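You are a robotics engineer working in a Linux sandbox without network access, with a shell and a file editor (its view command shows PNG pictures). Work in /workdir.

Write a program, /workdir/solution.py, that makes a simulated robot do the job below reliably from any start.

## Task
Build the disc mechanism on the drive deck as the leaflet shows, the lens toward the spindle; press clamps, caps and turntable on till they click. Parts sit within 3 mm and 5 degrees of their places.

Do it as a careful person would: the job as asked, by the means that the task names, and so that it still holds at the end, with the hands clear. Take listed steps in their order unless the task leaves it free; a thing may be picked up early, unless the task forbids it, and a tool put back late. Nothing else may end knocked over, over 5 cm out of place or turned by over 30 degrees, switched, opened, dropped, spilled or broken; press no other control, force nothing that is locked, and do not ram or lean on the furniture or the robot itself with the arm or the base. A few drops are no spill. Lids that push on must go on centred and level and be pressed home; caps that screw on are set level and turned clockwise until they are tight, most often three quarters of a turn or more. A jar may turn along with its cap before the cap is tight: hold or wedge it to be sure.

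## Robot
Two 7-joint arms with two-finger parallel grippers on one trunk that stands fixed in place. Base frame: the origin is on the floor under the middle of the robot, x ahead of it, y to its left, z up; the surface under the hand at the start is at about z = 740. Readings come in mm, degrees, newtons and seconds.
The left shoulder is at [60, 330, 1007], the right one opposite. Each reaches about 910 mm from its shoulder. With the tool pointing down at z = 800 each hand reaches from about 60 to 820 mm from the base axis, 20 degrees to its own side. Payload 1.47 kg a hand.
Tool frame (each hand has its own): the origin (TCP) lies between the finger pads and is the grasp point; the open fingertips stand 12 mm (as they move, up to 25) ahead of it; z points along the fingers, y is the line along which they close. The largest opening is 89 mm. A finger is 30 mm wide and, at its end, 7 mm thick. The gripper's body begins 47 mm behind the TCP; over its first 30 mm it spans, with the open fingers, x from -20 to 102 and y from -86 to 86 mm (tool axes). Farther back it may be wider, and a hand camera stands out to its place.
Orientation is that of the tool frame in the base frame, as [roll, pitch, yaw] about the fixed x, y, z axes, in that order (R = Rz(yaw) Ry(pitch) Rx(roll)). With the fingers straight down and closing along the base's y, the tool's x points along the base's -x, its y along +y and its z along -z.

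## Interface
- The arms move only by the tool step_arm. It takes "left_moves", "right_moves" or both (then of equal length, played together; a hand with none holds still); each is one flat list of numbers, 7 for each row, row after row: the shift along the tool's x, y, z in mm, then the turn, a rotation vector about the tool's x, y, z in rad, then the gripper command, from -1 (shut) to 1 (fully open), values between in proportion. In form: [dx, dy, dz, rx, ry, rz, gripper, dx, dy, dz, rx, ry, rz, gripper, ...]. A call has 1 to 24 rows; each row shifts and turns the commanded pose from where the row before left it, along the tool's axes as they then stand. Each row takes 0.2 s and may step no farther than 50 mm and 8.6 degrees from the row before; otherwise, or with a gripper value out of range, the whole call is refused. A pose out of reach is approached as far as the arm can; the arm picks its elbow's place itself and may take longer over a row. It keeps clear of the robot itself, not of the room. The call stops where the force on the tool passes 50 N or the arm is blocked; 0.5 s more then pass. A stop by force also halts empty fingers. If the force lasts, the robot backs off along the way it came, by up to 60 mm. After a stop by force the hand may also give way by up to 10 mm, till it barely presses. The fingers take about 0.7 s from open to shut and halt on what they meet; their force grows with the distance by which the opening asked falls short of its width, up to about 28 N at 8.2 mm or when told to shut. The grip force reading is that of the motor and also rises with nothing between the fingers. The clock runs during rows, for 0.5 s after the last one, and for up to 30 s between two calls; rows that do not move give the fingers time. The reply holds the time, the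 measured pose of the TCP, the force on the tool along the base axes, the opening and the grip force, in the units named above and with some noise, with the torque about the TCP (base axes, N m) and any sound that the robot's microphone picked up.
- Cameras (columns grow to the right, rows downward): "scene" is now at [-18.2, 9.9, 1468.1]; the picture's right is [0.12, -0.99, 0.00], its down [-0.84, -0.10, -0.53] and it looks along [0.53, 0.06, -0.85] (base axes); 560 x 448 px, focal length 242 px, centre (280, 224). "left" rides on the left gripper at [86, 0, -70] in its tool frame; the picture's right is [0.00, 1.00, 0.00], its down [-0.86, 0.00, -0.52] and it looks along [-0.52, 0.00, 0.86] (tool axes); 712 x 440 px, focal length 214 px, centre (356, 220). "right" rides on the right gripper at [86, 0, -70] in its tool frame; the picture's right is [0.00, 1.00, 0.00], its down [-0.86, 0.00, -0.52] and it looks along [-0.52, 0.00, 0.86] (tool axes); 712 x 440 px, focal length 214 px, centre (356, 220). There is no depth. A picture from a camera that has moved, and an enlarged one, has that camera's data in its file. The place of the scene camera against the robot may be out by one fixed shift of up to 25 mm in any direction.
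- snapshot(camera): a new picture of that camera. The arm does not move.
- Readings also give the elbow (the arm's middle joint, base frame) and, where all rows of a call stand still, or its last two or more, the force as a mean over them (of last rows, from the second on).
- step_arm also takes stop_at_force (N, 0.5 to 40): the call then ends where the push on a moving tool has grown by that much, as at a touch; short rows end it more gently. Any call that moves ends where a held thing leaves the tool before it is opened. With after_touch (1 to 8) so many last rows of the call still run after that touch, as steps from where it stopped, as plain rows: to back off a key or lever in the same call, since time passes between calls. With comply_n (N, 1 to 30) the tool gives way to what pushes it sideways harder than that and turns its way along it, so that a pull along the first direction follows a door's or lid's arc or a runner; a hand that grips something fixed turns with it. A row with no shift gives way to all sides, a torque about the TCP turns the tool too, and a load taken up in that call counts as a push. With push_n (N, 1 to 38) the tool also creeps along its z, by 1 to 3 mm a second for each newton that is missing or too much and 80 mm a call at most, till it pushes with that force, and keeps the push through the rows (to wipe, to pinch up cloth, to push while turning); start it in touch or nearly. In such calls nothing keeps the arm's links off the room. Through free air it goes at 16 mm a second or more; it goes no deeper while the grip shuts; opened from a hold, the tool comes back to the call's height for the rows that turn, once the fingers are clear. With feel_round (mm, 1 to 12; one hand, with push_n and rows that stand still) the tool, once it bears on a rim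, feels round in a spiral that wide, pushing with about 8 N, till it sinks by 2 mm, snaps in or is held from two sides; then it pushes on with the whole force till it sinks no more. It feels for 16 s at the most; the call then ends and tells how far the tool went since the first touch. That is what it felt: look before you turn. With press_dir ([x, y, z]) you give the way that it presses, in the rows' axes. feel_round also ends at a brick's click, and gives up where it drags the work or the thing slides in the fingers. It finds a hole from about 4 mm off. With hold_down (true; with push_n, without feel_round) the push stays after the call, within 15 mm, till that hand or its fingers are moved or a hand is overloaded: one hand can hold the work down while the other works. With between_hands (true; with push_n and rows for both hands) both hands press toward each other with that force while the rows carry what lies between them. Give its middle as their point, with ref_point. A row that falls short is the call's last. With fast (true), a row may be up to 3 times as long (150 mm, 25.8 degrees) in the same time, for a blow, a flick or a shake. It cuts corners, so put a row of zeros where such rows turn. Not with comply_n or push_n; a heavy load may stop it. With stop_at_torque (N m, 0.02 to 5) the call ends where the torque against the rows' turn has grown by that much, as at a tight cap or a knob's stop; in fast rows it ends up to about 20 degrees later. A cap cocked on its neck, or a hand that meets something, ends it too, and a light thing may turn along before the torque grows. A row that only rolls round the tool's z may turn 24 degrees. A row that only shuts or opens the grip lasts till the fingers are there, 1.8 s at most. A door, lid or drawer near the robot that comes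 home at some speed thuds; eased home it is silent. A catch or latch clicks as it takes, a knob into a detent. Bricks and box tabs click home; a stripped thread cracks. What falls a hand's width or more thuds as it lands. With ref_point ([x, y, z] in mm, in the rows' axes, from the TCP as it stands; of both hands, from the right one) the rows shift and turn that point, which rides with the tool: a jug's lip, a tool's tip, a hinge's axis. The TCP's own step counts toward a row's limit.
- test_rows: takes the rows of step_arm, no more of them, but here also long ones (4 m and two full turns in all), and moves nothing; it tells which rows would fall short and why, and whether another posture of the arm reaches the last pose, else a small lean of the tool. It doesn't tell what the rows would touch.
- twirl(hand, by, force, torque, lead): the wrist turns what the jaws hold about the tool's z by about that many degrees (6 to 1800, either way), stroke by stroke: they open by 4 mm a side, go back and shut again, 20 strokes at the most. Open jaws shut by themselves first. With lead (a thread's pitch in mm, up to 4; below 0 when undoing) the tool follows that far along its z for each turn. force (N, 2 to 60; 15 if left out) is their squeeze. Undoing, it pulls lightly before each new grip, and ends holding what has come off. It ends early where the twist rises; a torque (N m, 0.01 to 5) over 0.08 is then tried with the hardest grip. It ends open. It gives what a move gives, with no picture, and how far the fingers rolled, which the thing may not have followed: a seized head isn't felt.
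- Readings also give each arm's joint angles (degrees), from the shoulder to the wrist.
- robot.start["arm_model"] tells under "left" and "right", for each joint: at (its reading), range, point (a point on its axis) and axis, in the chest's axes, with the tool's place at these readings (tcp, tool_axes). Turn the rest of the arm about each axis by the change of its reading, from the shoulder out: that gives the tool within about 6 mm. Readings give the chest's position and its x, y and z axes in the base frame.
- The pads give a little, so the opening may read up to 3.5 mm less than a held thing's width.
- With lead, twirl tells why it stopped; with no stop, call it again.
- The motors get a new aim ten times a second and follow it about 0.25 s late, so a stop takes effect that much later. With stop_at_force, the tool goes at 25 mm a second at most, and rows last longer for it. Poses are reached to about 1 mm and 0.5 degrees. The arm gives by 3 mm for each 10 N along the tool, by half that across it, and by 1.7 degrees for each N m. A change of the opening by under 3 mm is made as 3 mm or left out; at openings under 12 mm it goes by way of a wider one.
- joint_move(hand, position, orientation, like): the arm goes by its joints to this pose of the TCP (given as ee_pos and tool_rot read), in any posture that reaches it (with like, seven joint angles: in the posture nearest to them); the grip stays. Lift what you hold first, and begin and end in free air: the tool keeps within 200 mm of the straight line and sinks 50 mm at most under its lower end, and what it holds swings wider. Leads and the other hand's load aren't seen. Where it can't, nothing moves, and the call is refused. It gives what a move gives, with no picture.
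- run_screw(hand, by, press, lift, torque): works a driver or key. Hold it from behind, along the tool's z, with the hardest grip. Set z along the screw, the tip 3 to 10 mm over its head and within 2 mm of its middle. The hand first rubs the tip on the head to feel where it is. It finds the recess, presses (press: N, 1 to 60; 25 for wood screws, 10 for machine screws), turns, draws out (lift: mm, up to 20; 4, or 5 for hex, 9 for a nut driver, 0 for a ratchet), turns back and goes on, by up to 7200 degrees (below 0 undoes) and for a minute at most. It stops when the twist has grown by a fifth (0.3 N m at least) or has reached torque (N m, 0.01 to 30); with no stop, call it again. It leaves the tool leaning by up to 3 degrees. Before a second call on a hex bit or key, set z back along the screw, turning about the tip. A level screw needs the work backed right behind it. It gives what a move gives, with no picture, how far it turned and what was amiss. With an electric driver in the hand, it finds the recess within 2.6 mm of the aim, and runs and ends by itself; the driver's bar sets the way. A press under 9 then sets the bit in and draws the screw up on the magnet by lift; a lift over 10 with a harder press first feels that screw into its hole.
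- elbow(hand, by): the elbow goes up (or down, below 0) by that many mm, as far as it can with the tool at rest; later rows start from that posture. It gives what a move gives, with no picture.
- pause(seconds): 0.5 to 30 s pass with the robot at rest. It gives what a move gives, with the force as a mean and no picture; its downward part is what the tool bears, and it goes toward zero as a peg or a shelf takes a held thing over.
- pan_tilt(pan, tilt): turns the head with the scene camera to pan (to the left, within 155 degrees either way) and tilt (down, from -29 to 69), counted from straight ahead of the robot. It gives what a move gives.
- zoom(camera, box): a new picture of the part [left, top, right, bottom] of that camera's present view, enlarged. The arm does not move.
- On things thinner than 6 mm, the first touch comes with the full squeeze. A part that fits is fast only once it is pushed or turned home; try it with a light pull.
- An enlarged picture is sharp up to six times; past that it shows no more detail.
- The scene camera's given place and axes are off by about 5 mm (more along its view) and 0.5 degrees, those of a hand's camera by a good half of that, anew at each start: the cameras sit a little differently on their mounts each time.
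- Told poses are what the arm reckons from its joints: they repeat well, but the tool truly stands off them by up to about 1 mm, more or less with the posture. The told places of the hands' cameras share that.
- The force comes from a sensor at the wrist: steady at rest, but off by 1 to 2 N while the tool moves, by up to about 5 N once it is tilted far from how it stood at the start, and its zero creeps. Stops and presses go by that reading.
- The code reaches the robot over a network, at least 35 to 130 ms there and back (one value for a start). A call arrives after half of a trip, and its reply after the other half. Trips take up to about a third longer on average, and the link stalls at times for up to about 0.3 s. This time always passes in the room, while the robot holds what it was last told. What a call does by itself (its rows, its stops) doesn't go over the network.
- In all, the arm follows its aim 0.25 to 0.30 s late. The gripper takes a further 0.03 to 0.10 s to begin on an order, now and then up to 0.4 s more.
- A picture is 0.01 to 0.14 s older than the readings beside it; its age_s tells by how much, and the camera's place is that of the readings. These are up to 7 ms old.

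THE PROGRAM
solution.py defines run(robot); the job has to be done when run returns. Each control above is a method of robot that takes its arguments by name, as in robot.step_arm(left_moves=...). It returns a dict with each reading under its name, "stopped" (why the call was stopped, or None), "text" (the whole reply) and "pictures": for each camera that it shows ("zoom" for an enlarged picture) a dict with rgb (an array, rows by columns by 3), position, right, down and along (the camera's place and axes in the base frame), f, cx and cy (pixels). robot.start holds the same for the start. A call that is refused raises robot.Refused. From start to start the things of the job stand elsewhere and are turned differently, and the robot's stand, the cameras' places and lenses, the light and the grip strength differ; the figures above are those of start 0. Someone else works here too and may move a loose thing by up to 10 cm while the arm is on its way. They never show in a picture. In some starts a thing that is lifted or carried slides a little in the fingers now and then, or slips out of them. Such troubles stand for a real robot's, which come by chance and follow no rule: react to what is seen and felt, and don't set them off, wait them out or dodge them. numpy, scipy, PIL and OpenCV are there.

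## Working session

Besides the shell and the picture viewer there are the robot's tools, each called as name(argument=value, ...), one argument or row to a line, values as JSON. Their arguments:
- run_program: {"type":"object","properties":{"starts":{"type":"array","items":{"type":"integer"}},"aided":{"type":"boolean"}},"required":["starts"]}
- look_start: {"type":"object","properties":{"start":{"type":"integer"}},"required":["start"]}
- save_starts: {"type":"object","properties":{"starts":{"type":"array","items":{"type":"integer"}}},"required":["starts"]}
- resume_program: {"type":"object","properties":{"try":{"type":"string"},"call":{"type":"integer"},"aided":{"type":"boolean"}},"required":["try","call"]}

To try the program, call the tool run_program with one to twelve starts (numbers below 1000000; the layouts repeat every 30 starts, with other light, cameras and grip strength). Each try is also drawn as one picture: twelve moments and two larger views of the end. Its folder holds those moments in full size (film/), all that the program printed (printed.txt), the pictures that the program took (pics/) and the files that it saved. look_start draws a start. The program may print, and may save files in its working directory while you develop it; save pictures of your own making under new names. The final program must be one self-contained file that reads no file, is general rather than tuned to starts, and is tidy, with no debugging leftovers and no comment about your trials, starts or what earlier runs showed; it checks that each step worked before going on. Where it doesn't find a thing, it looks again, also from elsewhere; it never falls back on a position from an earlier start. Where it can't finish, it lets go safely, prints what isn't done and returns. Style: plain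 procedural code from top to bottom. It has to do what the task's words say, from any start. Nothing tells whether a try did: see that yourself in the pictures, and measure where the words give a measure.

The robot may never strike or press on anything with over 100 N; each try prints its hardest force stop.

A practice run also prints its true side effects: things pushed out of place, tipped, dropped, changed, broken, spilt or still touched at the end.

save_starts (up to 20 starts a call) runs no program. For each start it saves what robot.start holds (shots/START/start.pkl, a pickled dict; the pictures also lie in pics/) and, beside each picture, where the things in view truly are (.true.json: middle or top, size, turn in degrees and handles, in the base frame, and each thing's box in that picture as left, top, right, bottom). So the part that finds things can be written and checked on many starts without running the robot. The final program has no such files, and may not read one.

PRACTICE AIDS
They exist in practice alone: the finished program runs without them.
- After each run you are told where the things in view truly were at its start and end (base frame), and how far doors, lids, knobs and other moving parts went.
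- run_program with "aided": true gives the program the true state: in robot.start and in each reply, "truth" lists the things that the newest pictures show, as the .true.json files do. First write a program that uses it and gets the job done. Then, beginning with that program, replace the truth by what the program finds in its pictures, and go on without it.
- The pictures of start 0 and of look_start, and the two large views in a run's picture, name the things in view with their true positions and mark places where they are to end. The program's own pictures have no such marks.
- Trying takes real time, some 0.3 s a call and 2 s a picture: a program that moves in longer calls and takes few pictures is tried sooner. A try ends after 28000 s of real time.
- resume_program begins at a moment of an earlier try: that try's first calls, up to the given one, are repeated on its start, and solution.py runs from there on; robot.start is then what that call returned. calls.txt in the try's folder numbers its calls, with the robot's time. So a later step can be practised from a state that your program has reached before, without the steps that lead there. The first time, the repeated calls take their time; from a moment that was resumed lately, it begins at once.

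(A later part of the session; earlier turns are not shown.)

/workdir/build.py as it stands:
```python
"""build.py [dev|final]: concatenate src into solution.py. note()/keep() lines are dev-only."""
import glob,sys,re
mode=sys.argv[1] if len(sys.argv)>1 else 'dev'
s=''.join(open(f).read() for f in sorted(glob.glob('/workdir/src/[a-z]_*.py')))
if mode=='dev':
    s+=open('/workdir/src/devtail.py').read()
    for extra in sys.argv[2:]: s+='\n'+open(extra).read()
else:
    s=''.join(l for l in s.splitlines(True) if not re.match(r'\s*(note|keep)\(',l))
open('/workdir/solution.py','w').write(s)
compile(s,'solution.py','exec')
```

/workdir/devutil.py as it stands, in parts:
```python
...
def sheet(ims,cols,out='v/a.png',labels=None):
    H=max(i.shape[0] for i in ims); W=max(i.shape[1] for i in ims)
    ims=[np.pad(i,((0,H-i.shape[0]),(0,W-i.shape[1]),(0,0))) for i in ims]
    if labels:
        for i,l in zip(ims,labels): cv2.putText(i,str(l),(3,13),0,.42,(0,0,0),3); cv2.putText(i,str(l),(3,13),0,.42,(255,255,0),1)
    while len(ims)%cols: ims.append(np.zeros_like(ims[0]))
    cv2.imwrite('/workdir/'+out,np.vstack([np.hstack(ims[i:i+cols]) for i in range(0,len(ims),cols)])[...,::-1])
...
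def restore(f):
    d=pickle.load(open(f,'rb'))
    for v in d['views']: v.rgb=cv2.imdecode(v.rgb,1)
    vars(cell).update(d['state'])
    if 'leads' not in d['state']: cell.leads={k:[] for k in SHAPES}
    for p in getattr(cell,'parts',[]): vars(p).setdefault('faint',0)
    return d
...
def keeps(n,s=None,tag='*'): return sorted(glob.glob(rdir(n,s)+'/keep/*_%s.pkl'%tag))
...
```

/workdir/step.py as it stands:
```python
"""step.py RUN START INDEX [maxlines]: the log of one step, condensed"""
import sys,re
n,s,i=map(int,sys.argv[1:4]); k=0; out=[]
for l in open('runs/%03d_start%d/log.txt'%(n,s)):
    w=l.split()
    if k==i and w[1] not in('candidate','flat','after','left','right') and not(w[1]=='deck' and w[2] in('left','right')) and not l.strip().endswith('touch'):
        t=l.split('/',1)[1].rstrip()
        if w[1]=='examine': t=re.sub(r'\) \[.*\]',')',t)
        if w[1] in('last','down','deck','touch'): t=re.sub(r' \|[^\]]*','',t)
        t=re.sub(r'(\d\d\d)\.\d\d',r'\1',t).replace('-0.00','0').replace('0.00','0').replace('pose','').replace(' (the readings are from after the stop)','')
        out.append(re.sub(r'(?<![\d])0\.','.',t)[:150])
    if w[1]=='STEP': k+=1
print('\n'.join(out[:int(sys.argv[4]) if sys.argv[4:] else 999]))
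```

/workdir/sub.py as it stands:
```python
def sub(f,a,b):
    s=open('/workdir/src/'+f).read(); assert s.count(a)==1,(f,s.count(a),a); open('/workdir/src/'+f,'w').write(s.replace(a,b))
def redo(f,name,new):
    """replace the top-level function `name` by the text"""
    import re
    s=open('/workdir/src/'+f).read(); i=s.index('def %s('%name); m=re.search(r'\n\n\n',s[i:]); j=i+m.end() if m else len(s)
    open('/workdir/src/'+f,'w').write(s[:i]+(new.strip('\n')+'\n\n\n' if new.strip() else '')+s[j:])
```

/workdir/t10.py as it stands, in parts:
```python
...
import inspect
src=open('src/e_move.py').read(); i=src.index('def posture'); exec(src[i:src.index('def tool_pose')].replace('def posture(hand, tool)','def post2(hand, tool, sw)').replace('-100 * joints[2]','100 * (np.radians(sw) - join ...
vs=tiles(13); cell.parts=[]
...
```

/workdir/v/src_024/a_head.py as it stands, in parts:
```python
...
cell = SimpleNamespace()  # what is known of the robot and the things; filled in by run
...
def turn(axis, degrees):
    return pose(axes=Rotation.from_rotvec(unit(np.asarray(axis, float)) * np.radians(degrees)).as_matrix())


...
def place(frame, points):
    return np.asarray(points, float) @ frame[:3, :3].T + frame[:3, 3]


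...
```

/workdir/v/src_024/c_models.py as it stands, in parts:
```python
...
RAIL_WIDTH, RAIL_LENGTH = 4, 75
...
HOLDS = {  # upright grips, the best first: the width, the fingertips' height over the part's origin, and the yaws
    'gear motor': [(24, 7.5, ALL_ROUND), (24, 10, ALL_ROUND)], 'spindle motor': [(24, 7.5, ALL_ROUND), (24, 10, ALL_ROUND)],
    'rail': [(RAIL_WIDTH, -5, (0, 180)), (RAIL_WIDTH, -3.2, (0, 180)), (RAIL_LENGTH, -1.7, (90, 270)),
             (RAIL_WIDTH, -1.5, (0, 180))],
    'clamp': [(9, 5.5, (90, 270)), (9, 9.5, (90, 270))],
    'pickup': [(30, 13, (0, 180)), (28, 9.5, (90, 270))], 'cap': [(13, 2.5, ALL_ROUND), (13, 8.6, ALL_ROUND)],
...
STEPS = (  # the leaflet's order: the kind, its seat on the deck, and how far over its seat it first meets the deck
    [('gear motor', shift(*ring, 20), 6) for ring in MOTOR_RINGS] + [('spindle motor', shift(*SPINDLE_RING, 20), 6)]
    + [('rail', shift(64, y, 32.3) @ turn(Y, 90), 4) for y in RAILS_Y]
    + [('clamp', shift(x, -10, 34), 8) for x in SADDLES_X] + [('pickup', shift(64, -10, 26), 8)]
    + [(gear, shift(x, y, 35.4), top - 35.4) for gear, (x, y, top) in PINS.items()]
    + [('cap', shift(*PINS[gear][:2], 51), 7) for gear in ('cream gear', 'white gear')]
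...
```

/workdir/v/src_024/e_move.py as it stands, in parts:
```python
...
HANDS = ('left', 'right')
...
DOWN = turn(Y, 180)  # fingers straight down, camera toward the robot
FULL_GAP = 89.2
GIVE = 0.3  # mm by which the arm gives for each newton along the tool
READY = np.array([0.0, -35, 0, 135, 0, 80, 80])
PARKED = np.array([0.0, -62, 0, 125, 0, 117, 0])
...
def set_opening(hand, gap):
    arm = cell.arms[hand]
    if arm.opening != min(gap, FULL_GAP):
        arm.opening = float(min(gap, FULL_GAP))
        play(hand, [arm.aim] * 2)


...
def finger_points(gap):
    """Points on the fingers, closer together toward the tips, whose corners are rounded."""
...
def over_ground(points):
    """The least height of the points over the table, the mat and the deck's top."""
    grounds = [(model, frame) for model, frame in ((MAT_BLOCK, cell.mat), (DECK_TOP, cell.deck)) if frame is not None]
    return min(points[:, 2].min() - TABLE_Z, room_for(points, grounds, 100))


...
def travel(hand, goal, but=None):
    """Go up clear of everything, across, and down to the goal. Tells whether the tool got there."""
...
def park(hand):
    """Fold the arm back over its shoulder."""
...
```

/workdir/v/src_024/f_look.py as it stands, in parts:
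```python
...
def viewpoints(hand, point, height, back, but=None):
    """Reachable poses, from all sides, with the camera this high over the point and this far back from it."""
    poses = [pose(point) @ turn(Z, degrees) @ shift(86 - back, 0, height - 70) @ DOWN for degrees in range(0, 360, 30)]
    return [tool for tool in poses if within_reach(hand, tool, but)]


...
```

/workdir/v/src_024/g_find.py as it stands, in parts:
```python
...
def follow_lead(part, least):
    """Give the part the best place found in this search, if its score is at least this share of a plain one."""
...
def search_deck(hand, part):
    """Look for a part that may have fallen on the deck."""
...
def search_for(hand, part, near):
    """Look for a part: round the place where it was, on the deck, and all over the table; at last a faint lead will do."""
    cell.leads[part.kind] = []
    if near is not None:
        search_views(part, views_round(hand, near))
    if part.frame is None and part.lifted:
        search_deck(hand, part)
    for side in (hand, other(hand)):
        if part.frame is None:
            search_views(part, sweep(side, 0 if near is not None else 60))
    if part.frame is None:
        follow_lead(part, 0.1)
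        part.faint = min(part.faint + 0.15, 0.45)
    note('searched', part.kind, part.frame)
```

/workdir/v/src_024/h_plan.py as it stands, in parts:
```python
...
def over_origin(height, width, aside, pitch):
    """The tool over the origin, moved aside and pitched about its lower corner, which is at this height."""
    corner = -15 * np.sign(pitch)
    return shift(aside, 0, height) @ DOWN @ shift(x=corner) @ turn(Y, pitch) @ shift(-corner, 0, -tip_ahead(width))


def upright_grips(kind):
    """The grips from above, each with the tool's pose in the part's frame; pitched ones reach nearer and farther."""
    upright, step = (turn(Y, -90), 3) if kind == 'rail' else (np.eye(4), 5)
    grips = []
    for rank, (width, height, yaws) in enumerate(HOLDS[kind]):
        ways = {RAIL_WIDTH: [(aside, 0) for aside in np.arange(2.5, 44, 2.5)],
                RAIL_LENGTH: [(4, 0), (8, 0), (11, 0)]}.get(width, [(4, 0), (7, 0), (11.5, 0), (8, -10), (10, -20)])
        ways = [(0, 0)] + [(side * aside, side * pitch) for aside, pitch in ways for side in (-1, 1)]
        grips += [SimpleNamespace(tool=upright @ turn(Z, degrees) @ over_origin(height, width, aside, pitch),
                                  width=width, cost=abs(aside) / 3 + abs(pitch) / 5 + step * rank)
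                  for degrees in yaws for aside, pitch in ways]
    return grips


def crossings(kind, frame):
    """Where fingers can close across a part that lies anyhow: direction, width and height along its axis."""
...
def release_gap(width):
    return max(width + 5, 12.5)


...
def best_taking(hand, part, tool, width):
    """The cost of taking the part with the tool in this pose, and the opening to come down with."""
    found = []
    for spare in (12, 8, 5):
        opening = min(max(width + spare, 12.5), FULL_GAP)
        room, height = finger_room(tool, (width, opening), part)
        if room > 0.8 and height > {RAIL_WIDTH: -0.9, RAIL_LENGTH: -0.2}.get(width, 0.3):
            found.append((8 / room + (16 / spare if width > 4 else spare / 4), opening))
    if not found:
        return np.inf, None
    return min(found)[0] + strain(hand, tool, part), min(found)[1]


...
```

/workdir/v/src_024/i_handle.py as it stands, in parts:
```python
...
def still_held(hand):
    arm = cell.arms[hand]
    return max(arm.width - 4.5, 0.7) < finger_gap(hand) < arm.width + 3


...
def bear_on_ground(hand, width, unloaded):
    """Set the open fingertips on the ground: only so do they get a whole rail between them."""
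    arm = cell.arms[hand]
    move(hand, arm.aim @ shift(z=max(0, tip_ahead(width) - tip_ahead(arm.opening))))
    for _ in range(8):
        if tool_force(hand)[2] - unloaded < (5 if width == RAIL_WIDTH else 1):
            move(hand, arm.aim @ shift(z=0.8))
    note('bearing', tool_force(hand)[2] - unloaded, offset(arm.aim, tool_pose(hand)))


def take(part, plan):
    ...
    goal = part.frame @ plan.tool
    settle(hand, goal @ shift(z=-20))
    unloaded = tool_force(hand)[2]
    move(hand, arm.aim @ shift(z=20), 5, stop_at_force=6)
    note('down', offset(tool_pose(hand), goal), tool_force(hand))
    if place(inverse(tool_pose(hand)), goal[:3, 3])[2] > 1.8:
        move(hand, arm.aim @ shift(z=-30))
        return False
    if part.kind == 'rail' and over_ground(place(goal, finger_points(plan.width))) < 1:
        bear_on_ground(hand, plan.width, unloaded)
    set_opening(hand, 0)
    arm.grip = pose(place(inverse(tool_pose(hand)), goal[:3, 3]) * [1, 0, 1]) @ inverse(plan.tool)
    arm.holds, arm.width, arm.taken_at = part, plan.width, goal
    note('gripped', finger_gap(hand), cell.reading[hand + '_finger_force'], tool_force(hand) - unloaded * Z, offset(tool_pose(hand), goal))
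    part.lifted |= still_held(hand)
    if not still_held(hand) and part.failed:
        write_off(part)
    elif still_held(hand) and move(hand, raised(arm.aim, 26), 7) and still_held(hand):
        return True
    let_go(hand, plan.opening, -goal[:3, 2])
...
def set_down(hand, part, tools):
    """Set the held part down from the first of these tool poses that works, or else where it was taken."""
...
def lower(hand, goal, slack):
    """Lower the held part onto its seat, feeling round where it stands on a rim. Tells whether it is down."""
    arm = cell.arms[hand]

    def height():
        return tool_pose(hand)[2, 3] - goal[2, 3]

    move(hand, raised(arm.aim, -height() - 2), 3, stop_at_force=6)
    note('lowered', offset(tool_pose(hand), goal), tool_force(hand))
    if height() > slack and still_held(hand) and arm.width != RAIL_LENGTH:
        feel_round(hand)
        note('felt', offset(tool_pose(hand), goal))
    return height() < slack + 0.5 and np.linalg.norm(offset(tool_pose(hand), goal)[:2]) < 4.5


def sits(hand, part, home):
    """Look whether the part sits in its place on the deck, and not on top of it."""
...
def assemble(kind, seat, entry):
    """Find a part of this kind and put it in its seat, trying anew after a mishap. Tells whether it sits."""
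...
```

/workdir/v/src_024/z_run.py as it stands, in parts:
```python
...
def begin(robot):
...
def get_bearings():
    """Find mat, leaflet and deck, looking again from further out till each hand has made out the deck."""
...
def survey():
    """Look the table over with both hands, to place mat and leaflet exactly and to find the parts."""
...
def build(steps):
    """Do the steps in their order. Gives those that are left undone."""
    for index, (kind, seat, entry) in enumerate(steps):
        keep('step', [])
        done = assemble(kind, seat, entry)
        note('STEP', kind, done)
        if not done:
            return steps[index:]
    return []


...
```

View /workdir/v/a.png

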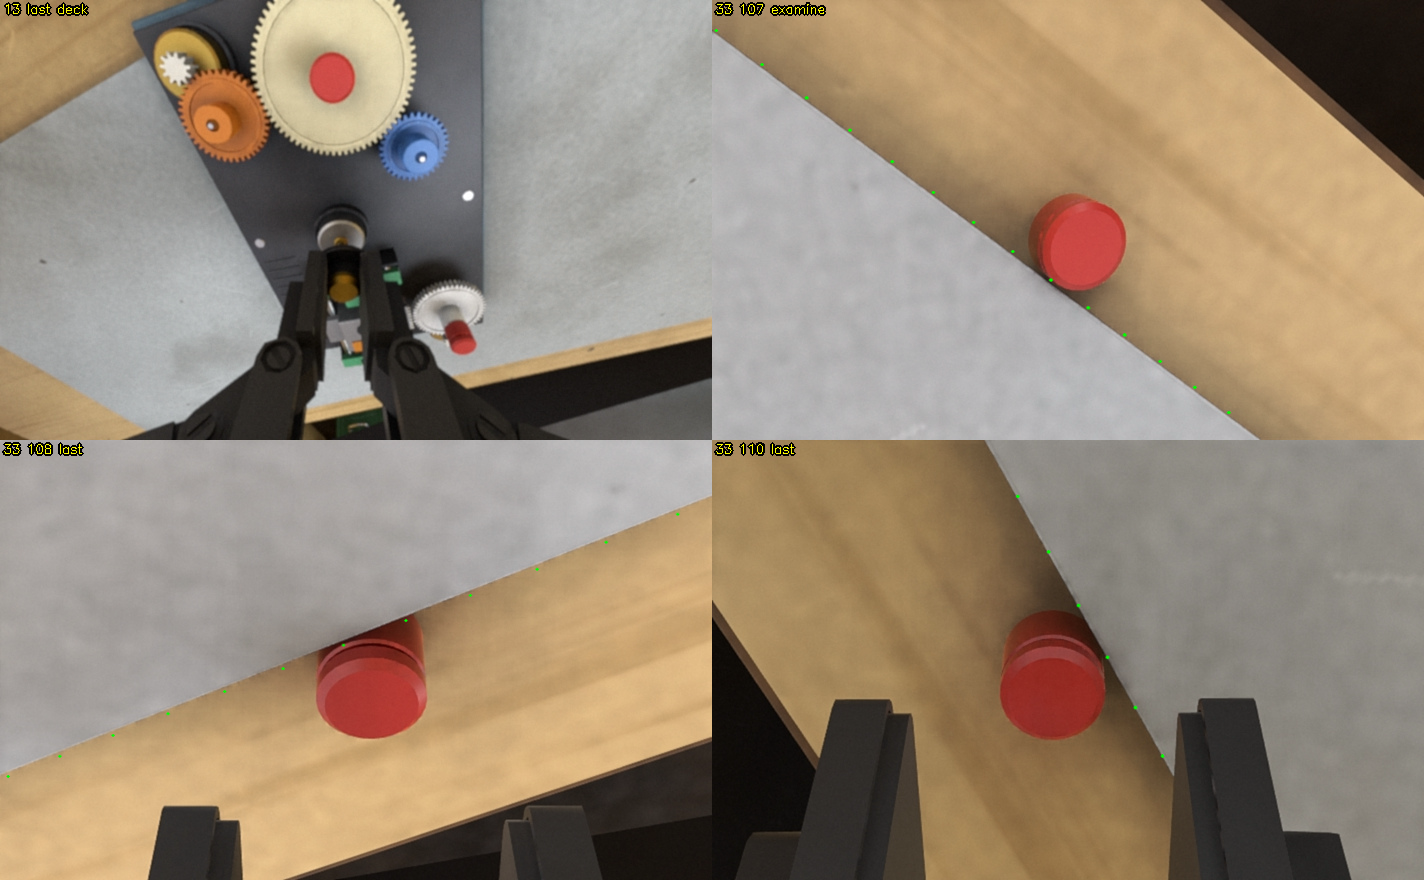

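```bash
cd /workdir && export OMP_NUM_THREADS=1 OPENBLAS_NUM_THREADS=1; for s in 15 31 39; do echo "== $s"; grep -B7 -A3 'LOST' runs/024_start$s/log.txt | cut -c1-200; done; echo == 33; python3 step.py 24 33 9 40 | cut -c1-200; echo == 17;  python3 step.py 24 17 4 40 | cut -c1-200; grep -h ' rail [0-9]' runs/024_*/log.txt | grep -v 'examine\|candidate' | cut -d' ' -f2- | tr '\n' ';'; grep -h -A1 bearing runs/024_*/log.txt | grep gripped | cut -d' ' -f3-11 | tr '\n' ';'
```

```text
== 15
892/c409/k60 examine pickup 8.29 0.51 0.95 pose([635.89 -278.31 747.79] z[0.04 0.01 1.00] h-168.0) [-0.14 -0.40 -0.21 | -0.43 2.06 -0.03] 0
892/c409/k60 plan right 12.40 42 True pose([635.84 -278.33 789.12] z[-0.33 -0.07 -0.94] h11.8)
897/c413/k60 last look 0.86 [-0.22 -0.20 0.00 | 0.02 -0.05 -0.05]
900/c418/k61 down [1.18 -0.16 0.28 | 0.31 0.37 -0.03] [0.00 -0.30 0.40]
903/c419/k61 gripped 30.10 28.20 [0.50 0.00 0.10] [1.08 -0.36 0.28 | 0.31 0.37 -0.03]
907/c422/k61   !call 422 joint_move stopped (right hand): the held thing left the tool 
907/c422/k61 no way to the seat
907/c422/k61 LOST pose([635.60 -279.50 865.80] z[-0.34 -0.06 -0.94] h11.9)
913/c428/k62 examine pickup 3.25 0.20 0.91 pose([641.36 -285.26 748.10] z[0.01 0.01 1.00] h-14.0) [-0.45 -0.04 0.10 | -0.39 0.59 1.98] 0
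916/c428/k62 examine pickup 3.25 0.20 0.91 pose([641.36 -285.26 748.10] z[0.01 0.01 1.00] h-14.0) [-0.45 -0.04 0.10 | -0.39 0.59 1.98] 1200
935/c433/k63 candidate pickup 8.11 pose([658.32 -289.16 748.00] z[0.00 0.00 1.00] h168.0) False
== 31
698/c263/k40 last look 0.66 [-0.00 0.38 -0.00 | 0.01 0.05 -0.27]
702/c266/k41   !call 266 step_arm stopped in row 4 (right hand): touch 
702/c266/k41 down [-0.39 -0.70 1.44 | 0.02 0.20 0.01] [0.00 0.00 -0.10]
706/c270/k41 bearing 5.90 [-0.13 0.45 -3.05 | 0.21 0.07 0.12]
710/c271/k41 gripped 4.00 25.60 [-0.20 -0.30 5.20] [0.21 0.00 1.04 | -0.32 -0.05 0.16]
716/c274/k41   !call 274 joint_move stopped (right hand): the held thing left the tool 
716/c274/k41 no way to the seat
716/c274/k41 LOST pose([637.80 -383.50 832.70] z[0.02 0.17 -0.99] h-98.2)
725/c280/k42 examine rail 5.48 0.66 1.00 pose([636.50 -387.31 746.14] z[0.09 0.99 0.14] h84.1) [-0.17 -0.41 -0.32 | 0.96 -0.17 0.61] 0
725/c280/k42 plan right 6.33 12.50 True pose([636.25 -389.97 765.17] z[0.01 0.14 -0.99] h84.6)
729/c285/k42 last look 0.76 [0.57 -0.76 -0.00 | 0.04 -0.02 0.12]
== 39
371/c88/k10 examine gear motor 7.98 0.40 0.87 pose([284.85 -332.78 748.01] z[-0.01 0.00 1.00] h-0.0) [0.47 -0.21 0.01 | -0.21 -0.39 -0.00] 0
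377/c88/k10 plan left 10.59 36 True pose([287.76 -321.63 780.19] z[0.00 -0.00 -1.00] h-105.0)
384/c92/k10 last look 0.92 [-0.14 0.23 0.00 | 0.06 -0.00 0.00]
388/c96/k11 down [-0.62 0.20 -0.19 | -0.10 0.03 0.10] [0.30 0.10 -0.10]
390/c97/k11 gripped 24.00 28.30 [-0.10 0.10 0.10] [-0.12 0.20 0.11 | 0.00 0.00 0.10]
398/c101/k11   !call 101 step_arm stopped in row 2 (left hand): the held thing left the tool 
398/c101/k11 no way to the seat
398/c101/k11 LOST pose([414.20 -40.20 827.70] z[-0.00 -0.00 -1.00] h-29.0)
413/c110/k12 examine gear motor 6.71 0.54 0.87 pose([432.11 -43.45 779.33] z[-0.90 -0.43 0.06] h-75.8) [0.50 0.13 0.53 | -0.08 0.04 -0.92] 1200
414/c110/k12 plan left 32.12 36.00 False pose([418.69 -49.88 799.71] z[-0.00 0.00 -1.00] h-154.4)
429/c117/k12 last look 0.78 [-1.34 -0.15 -0.00 | 0.13 -0.27 0.03]
== 33
c502/k75 examine orange gear 9.92 .66 .98 ([345 453 747] z[0 0 1.00] h.0) 0
c502/k75 plan left 5.88 25 True ([345 453 778] z[0 0 -1.00] h30.0)
c506/k75 last look .84 [.16 .01 -.01]
c511/k76 down [-.67 -.20 -.15] [.30 .20 .50]
c512/k76 gripped 12.20 28.40 [.20 .10 .20] [-.67 -.20 -.15 | -.22 -.01 0]
c515/k76   !call 515 joint_move stopped (left hand): the held thing left the tool
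c515/k76 no way to the seat
c515/k76 LOST ([409 352 858] z[-.01 .01 -1.00] h25.8)
c521/k77 examine orange gear -1.28 .14 .05 ([392 371 747] z[-.09 -.01 1.00] h-.0) 0
c521/k77 examine orange gear 2.33 .20 .05 ([391 373 746] z[-.04 .13 .99] h1.1) 1200
c526/k78 searched orange gear ([384 406 748] z[0 0 1.00] h.0)
c532/k79 examine orange gear 10.06 .68 .99 ([384 406 747] z[0 0 1.00] h-.0) 0
c532/k79 plan left 8.92 25 True ([384 406 778] z[0 0 -1.00] h75.0)
c536/k79 last look .85 [.29 .06 0]
c541/k80 down [.68 -.13 .34] [.10 .20 .40]
c542/k80 gripped 11.90 27.90 [.20 .10 .20] [.58 -.13 .24 | .03 .10 0]
c548/k80 in hand [.44 .50] [1.43 .18 -3.66 | 0 .22 0]
c550/k81 deck .67 [.01 .24 -.18]
c555/k82 lowered [1.11 .09 2.11 | .11 -.07 .10] [2.80 1.10 -.20]
c556/k82   !call 556 step_arm stopped in row 5 (left hand): it sank and bears again, or is held from two sides the left tool went since the first touc
c557/k82 felt [1.31 .59 2.01 | -.65 -.34 -.79]
c560/k82 in hand [.57 .57] [.17 .11 .34 | 0 .64 0]
c562/k83 deck .66 [-.02 .05 -.13]
c567/k84 lowered [.84 .13 1.35 | -.07 -.59 .02] [2.20 .80 5.00]
c572/k84 deck .65 [-.07 -.24 -.27]
c572/k85 sits [.55 .56 .40] [-.06 .15 .24 | .29 -1.04 0]
c572/k86 STEP orange gear True
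== 17
c227/k36 examine rail 6.22 .46 1.00 ([639 -212 756] z[.30 -.93 .19] h-72.0) 0
c227/k36 examine rail 6.66 .57 1.00 ([638 -210 755] z[.30 -.94 .17] h-133.0) 1200
c227/k36 plan right 4.64 12.50 True ([637 -207 774] z[.05 -.17 -.98] h107.8)
c232/k36 last look .70 [.20 -.16 0]
c235/k37 down [.37 -.15 1.24] [.10 .80 2.10]
c237/k37 bearing 5.80 [-.16 -.87 -3.42 | .03 .01 .06]
c238/k37 gripped 4.10 10.70 [-2.20 .40 5.70] [-.13 -.95 .64 | -.01 0 -.35]
c244/k37 in hand [1 1] [-4.46 0 0 | 0 -17.15 -.32]
c246/k38 deck .65 [.09 -.48 -.32]
c251/k39 lowered [-.06 .22 -1.79 | .01 -.03 -.02] [1.60 -.40 3.80]
c256/k39 deck .68 [-.11 .01 .07]
c256/k40 rail .86 [.25 .25] -3.87 .26
c265/k41 examine rail 6.61 .56 1.00 ([518 -24.35 781] z[-.98 -.20 -.05] h-20.9) 1200
c268/k41 deck .66 [.06 -.38 .18]
c268/k42 rail .76 [1.50 .50] -4.16 .91
c268/k42 plan left 4.34 12.50 True ([517 -24.54 800] z[.05 .01 -1.00] h11.5)
c272/k42 last look .62 [.44 .22 0]
c274/k43 down [.17 -.38 -.58] [.50 -.70 .40]
c275/k43 gripped 3.60 25.40 [.10 -1.50 .60] [.27 -.58 -.58 | -.13 .14 .42]
c281/k43 in hand [1 1] [0 0 0 | 0 0 0]
c283/k44 deck .66 [-.42 .31 -.09]
c287/k45 lowered [.23 -.24 -.86 | .14 .18 .04] [.50 -.30 2.70]
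c292/k45 deck .67 [.15 .19 -.05]
c292/k46 rail .67 [0 0] .16 -.18
c292/k46 STEP rail True
rail 0.92 [0.50 0.50] -0.25 0.05;rail 0.85 [0.50 0.50] 0.26 0.08;rail 0.83 [0.50 0.50] 0.25 0.04;rail 0.53 [0.00 0.25] -0.53 -0.05;rail 0.97 [0.25 0.25] -0.11 0.38;rail 0.89 [0.25 0.25] 0.14 0.36;rail 0.70 [0.25 0.25] -0.26 0.10;rail 0.86 [0.25 0.25] -3.87 0.26;rail 0.76 [1.50 0.50] -4.16 0.91;rail 0.67 [0.00 0.00] 0.16 -0.18;rail 0.84 [0.50 0.25] 0.11 0.34;rail 0.87 [0.25 0.25] 0.23 0.09;rail 0.88 [0.25 0.25] 0.26 0.07;rail 0.82 [0.25 0.00] -0.12 0.24;rail 0.80 [0.25 0.25] -0.10 0.33;rail 0.70 [0.00 0.25] 0.26 0.58;rail 0.88 [0.50 0.50] 0.27 0.10;rail 0.81 [0.25 0.25] 0.02 0.10;rail 0.70 [0.25 0.25] 0.26 0.08;rail 0.70 [0.75 0.50] -0.24 0.08;rail 0.72 [0.00 0.00] -0.23 0.10;rail 0.77 [0.25 0.25] -0.22 0.10;75.20 27.50 [-2.40 2.60 12.40] [0.97 0.18 0.36 |;75.20 27.10 [-2.60 0.50 12.20] [2.96 -0.40 1.35 |;75.10 27.60 [-0.30 0.90 5.40] [1.23 0.37 0.76 |;4.10 26.00 [-0.90 0.50 4.60] [0.79 -0.94 0.28 |;75.20 27.50 [-2.50 -2.00 7.40] [1.17 -0.67 0.45 |;75.20 28.00 [0.10 -0.90 9.00] [1.91 -0.04 0.45 |;75.20 27.50 [-1.90 -0.10 10.20] [1.79 0.13 0.65 |;4.10 10.70 [-2.20 0.40 5.70] [-0.13 -0.95 0.64 |;75.10 27.50 [-2.20 1.10 10.00] [1.78 0.70 0.15 |;75.10 27.00 [-0.40 0.50 7.60] [1.03 0.37 -0.18 |;75.20 28.00 [-0.90 -0.20 8.80] [0.64 0.49 0.45 |;4.00 25.60 [-0.20 -0.30 5.20] [0.21 0.00 1.04 |;4.00 25.30 [-0.50 -0.20 4.00] [0.38 0.33 0.83 |;75.20 27.90 [-0.30 -0.40 10.10] [1.94 1.10 0.55 |;75.20 27.10 [-1.60 -1.80 10.80] [1.34 0.12 0.58 |;75.20 27.70 [-2.50 -0.60 12.30] [0.40 1.09 -0.87 |;75.20 27.50 [0.70 -0.30 6.20] [-0.70 0.43 0.35 |;75.20 27.90 [-0.40 -0.10 8.10] [1.19 -0.46 0.75 |;75.10 28.10 [-0.30 -0.60 7.90] [1.98 -1.57 0.85 |;75.10 27.80 [-1.60 1.10 10.30] [2.06 0.95 -0.03 |;75.20 27.70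 [1.60 -3.20 11.80] [2.64 0.43 -0.15 |;75.20 27.40 [0.30 -0.30 5.80] [1.52 -0.09 0.25 |;
```

```bash
cd /workdir && export OMP_NUM_THREADS=1 OPENBLAS_NUM_THREADS=1 && cat > /tmp/e5.py <<'EOF'
import sys; sys.path.insert(0,'/workdir')
from sub import *
redo('h_plan.py','upright_grips','''
def upright_grips(kind):
    """The grips from above, each with the tool's pose in the part's frame; pitched ones reach nearer and farther."""
    upright, step = (turn(Y, -90), 3) if kind == 'rail' else (np.eye(4), 5)
    grips = []
    for rank, (width, height, yaws) in enumerate(HOLDS[kind]):
        ways = [(aside, 0) for aside in (np.arange(2.5, 44, 2.5) if width == RAIL_WIDTH else (4, 7.5, 11.5))]
        if rank == 0 and kind != 'rail':
            ways += [(8, -10), (10, -20)]
        ways = [(0, 0)] + [(side * aside, side * pitch) for aside, pitch in ways for side in (-1, 1)]
        grips += [SimpleNamespace(tool=upright @ turn(Z, degrees) @ over_origin(height, width, aside, pitch),
                                  width=width, cost=abs(aside) / 3 + abs(pitch) / 5 + step * rank)
                  for degrees in yaws for aside, pitch in ways]
    return grips
''')
sub('i_handle.py',"""    if part.kind == 'rail' and over_ground(place(goal, finger_points(plan.width))) < 1:
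        bear_on_ground(hand, plan.width, unloaded)
    set_opening(hand, 0)
""","""    if over_ground(place(goal, finger_points(plan.width)) - Z) < 0:
        bear_on_ground(hand, plan.width, unloaded)
    set_opening(hand, max(plan.width - 1, LEAST_GAP))  # meets the part gently
    set_opening(hand, 0)
""")
sub('i_handle.py','"""Set the open fingertips on the ground: only so do they get a whole rail between them."""','"""Set the open fingertips on the ground, to get as much as can be of a low part between them."""')
sub('i_handle.py',"still_held(hand) and arm.width != RAIL_LENGTH:","still_held(hand) and arm.holds.kind != 'rail':")
sub('e_move.py',"FULL_GAP = 89.2\n","FULL_GAP = 89.2\nLEAST_GAP = 12.5  # smaller openings are reached only by way of a wider one\n")
sub('h_plan.py',"return max(width + 5, 12.5)","return max(width + 5, LEAST_GAP)")
sub('h_plan.py',"max(width + spare, 12.5)","max(width + spare, LEAST_GAP)")
sub('g_find.py',"""    if part.frame is None:
        follow_lead(part, 0.1)
""","""    if part.frame is None and part.faint and not part.lifted:
        search_deck(hand, part)
    if part.frame is None:
        follow_lead(part, 0.1)
""")
redo('z_run.py','run','''
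def still_sits(part):
    """Look, from several sides if need be, whether the part is still in its seat."""
    for hand in sorted(HANDS, key=lambda hand: cell.arms[hand].parked):
        for tool in viewpoints(hand, part.frame[:3, 3], 160, 40)[::3]:
            if travel(hand, tool) and sits(hand, part, part.seat):
                return True
    return False


def check_pickup():
    """The pickup lies loose on its rails: put it back if later steps have shifted it. Gives what is left undone."""
    pickup = next(part for part in cell.parts if part.kind == 'pickup')
    if still_sits(pickup):
        return []
    pickup.seat = None
    return build([step for step in STEPS if step[0] == 'pickup'])


def run(robot):
    begin(robot)
    undone = STEPS
    if get_bearings():
        survey()
        undone = build(STEPS) or check_pickup()
    for hand in HANDS:
        if cell.arms[hand].holds:
            set_down(hand, cell.arms[hand].holds, [])
        park(hand)
    print('Not fitted: ' + ', '.join(kind for kind, _, _ in undone) if undone else 'The mechanism is built.')
''')
sub('z_run.py',"""        done = assemble(kind, seat, entry)
""","""        try:
            done = assemble(kind, seat, entry)
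        except cell.robot.Refused as refusal:
            print('A call was refused:', refusal)
            done = False
""")
s=open('/workdir/src/z_run.py').read().rstrip('\n')+'\n'; open('/workdir/src/z_run.py','w').write(s)
EOF
python3 /tmp/e5.py && python3 build.py dev && python3 lint.py; (python3 t4.py 19:0 19:3 19:5 19:8 19:9 19:11 > o1.txt 2>&1 &) ; python3 t4.py 20:13 20:14 20:15 20:18 20:19 20:32 > o2.txt 2>&1; sleep 45; cat o1.txt o2.txt | sed 's/; clam[^;]*//g'
cat > /tmp/v3.py <<'EOF'
import sys; sys.path.insert(0,'/workdir')
from devutil import *
ims=[]
for f in keeps(24,13,'placed'):
    d=restore(f)
    if d['kind']=='pickup': ims.append(d['views'][0].rgb)
sheet(ims,1)
EOF
python3 /tmp/v3.py
```

```text
undefined {}
unused ['run']
longest 232 lines 1994
0 [] 33s rail r13/w4; rail r10/w75; turn r13
3 [] 42s rail r20/w75(c0 w75 2s) l14/w75; rail l10/w75; cap r21(c0 w13 5s) l9
5 [] 41s rail r10/w75; rail r10/w75; whit l11
8 [] 20s rail r11/w75; rail r11/w75
9 ['rail'] 29s gear l10; rail r31/w4(c1 w4 2s) r11/w75; rail r5/w4
11 [] 22s gear r12; rail r10/w75; rail r10/w75
13 [] 32s rail r10/w75; rail r12/w75
14 [] 32s rail r25/w4(c1 w4 2s) r10/w75; rail r14/w4
15 [] 20s rail r10/w75; rail r13/w4; pick r12
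18 [] 21s gear r22(c3 w24 2s) r7; rail r10/w75; rail r10/w75
19 [] 22s rail r10/w75; rail r13/w4
32 [] 21s rail r10/w75; rail r10/w75
```

View /workdir/v/a.png

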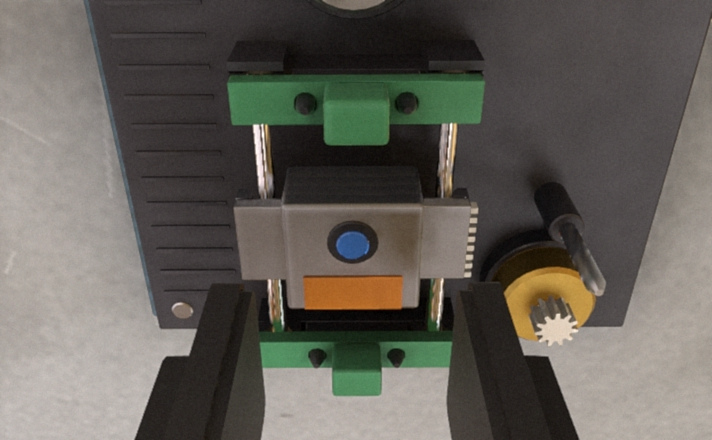

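```bash
cd /workdir && python3 build.py dev && rm -rf v/src_025 && cp -r src v/src_025
```

```text
(no output)
```

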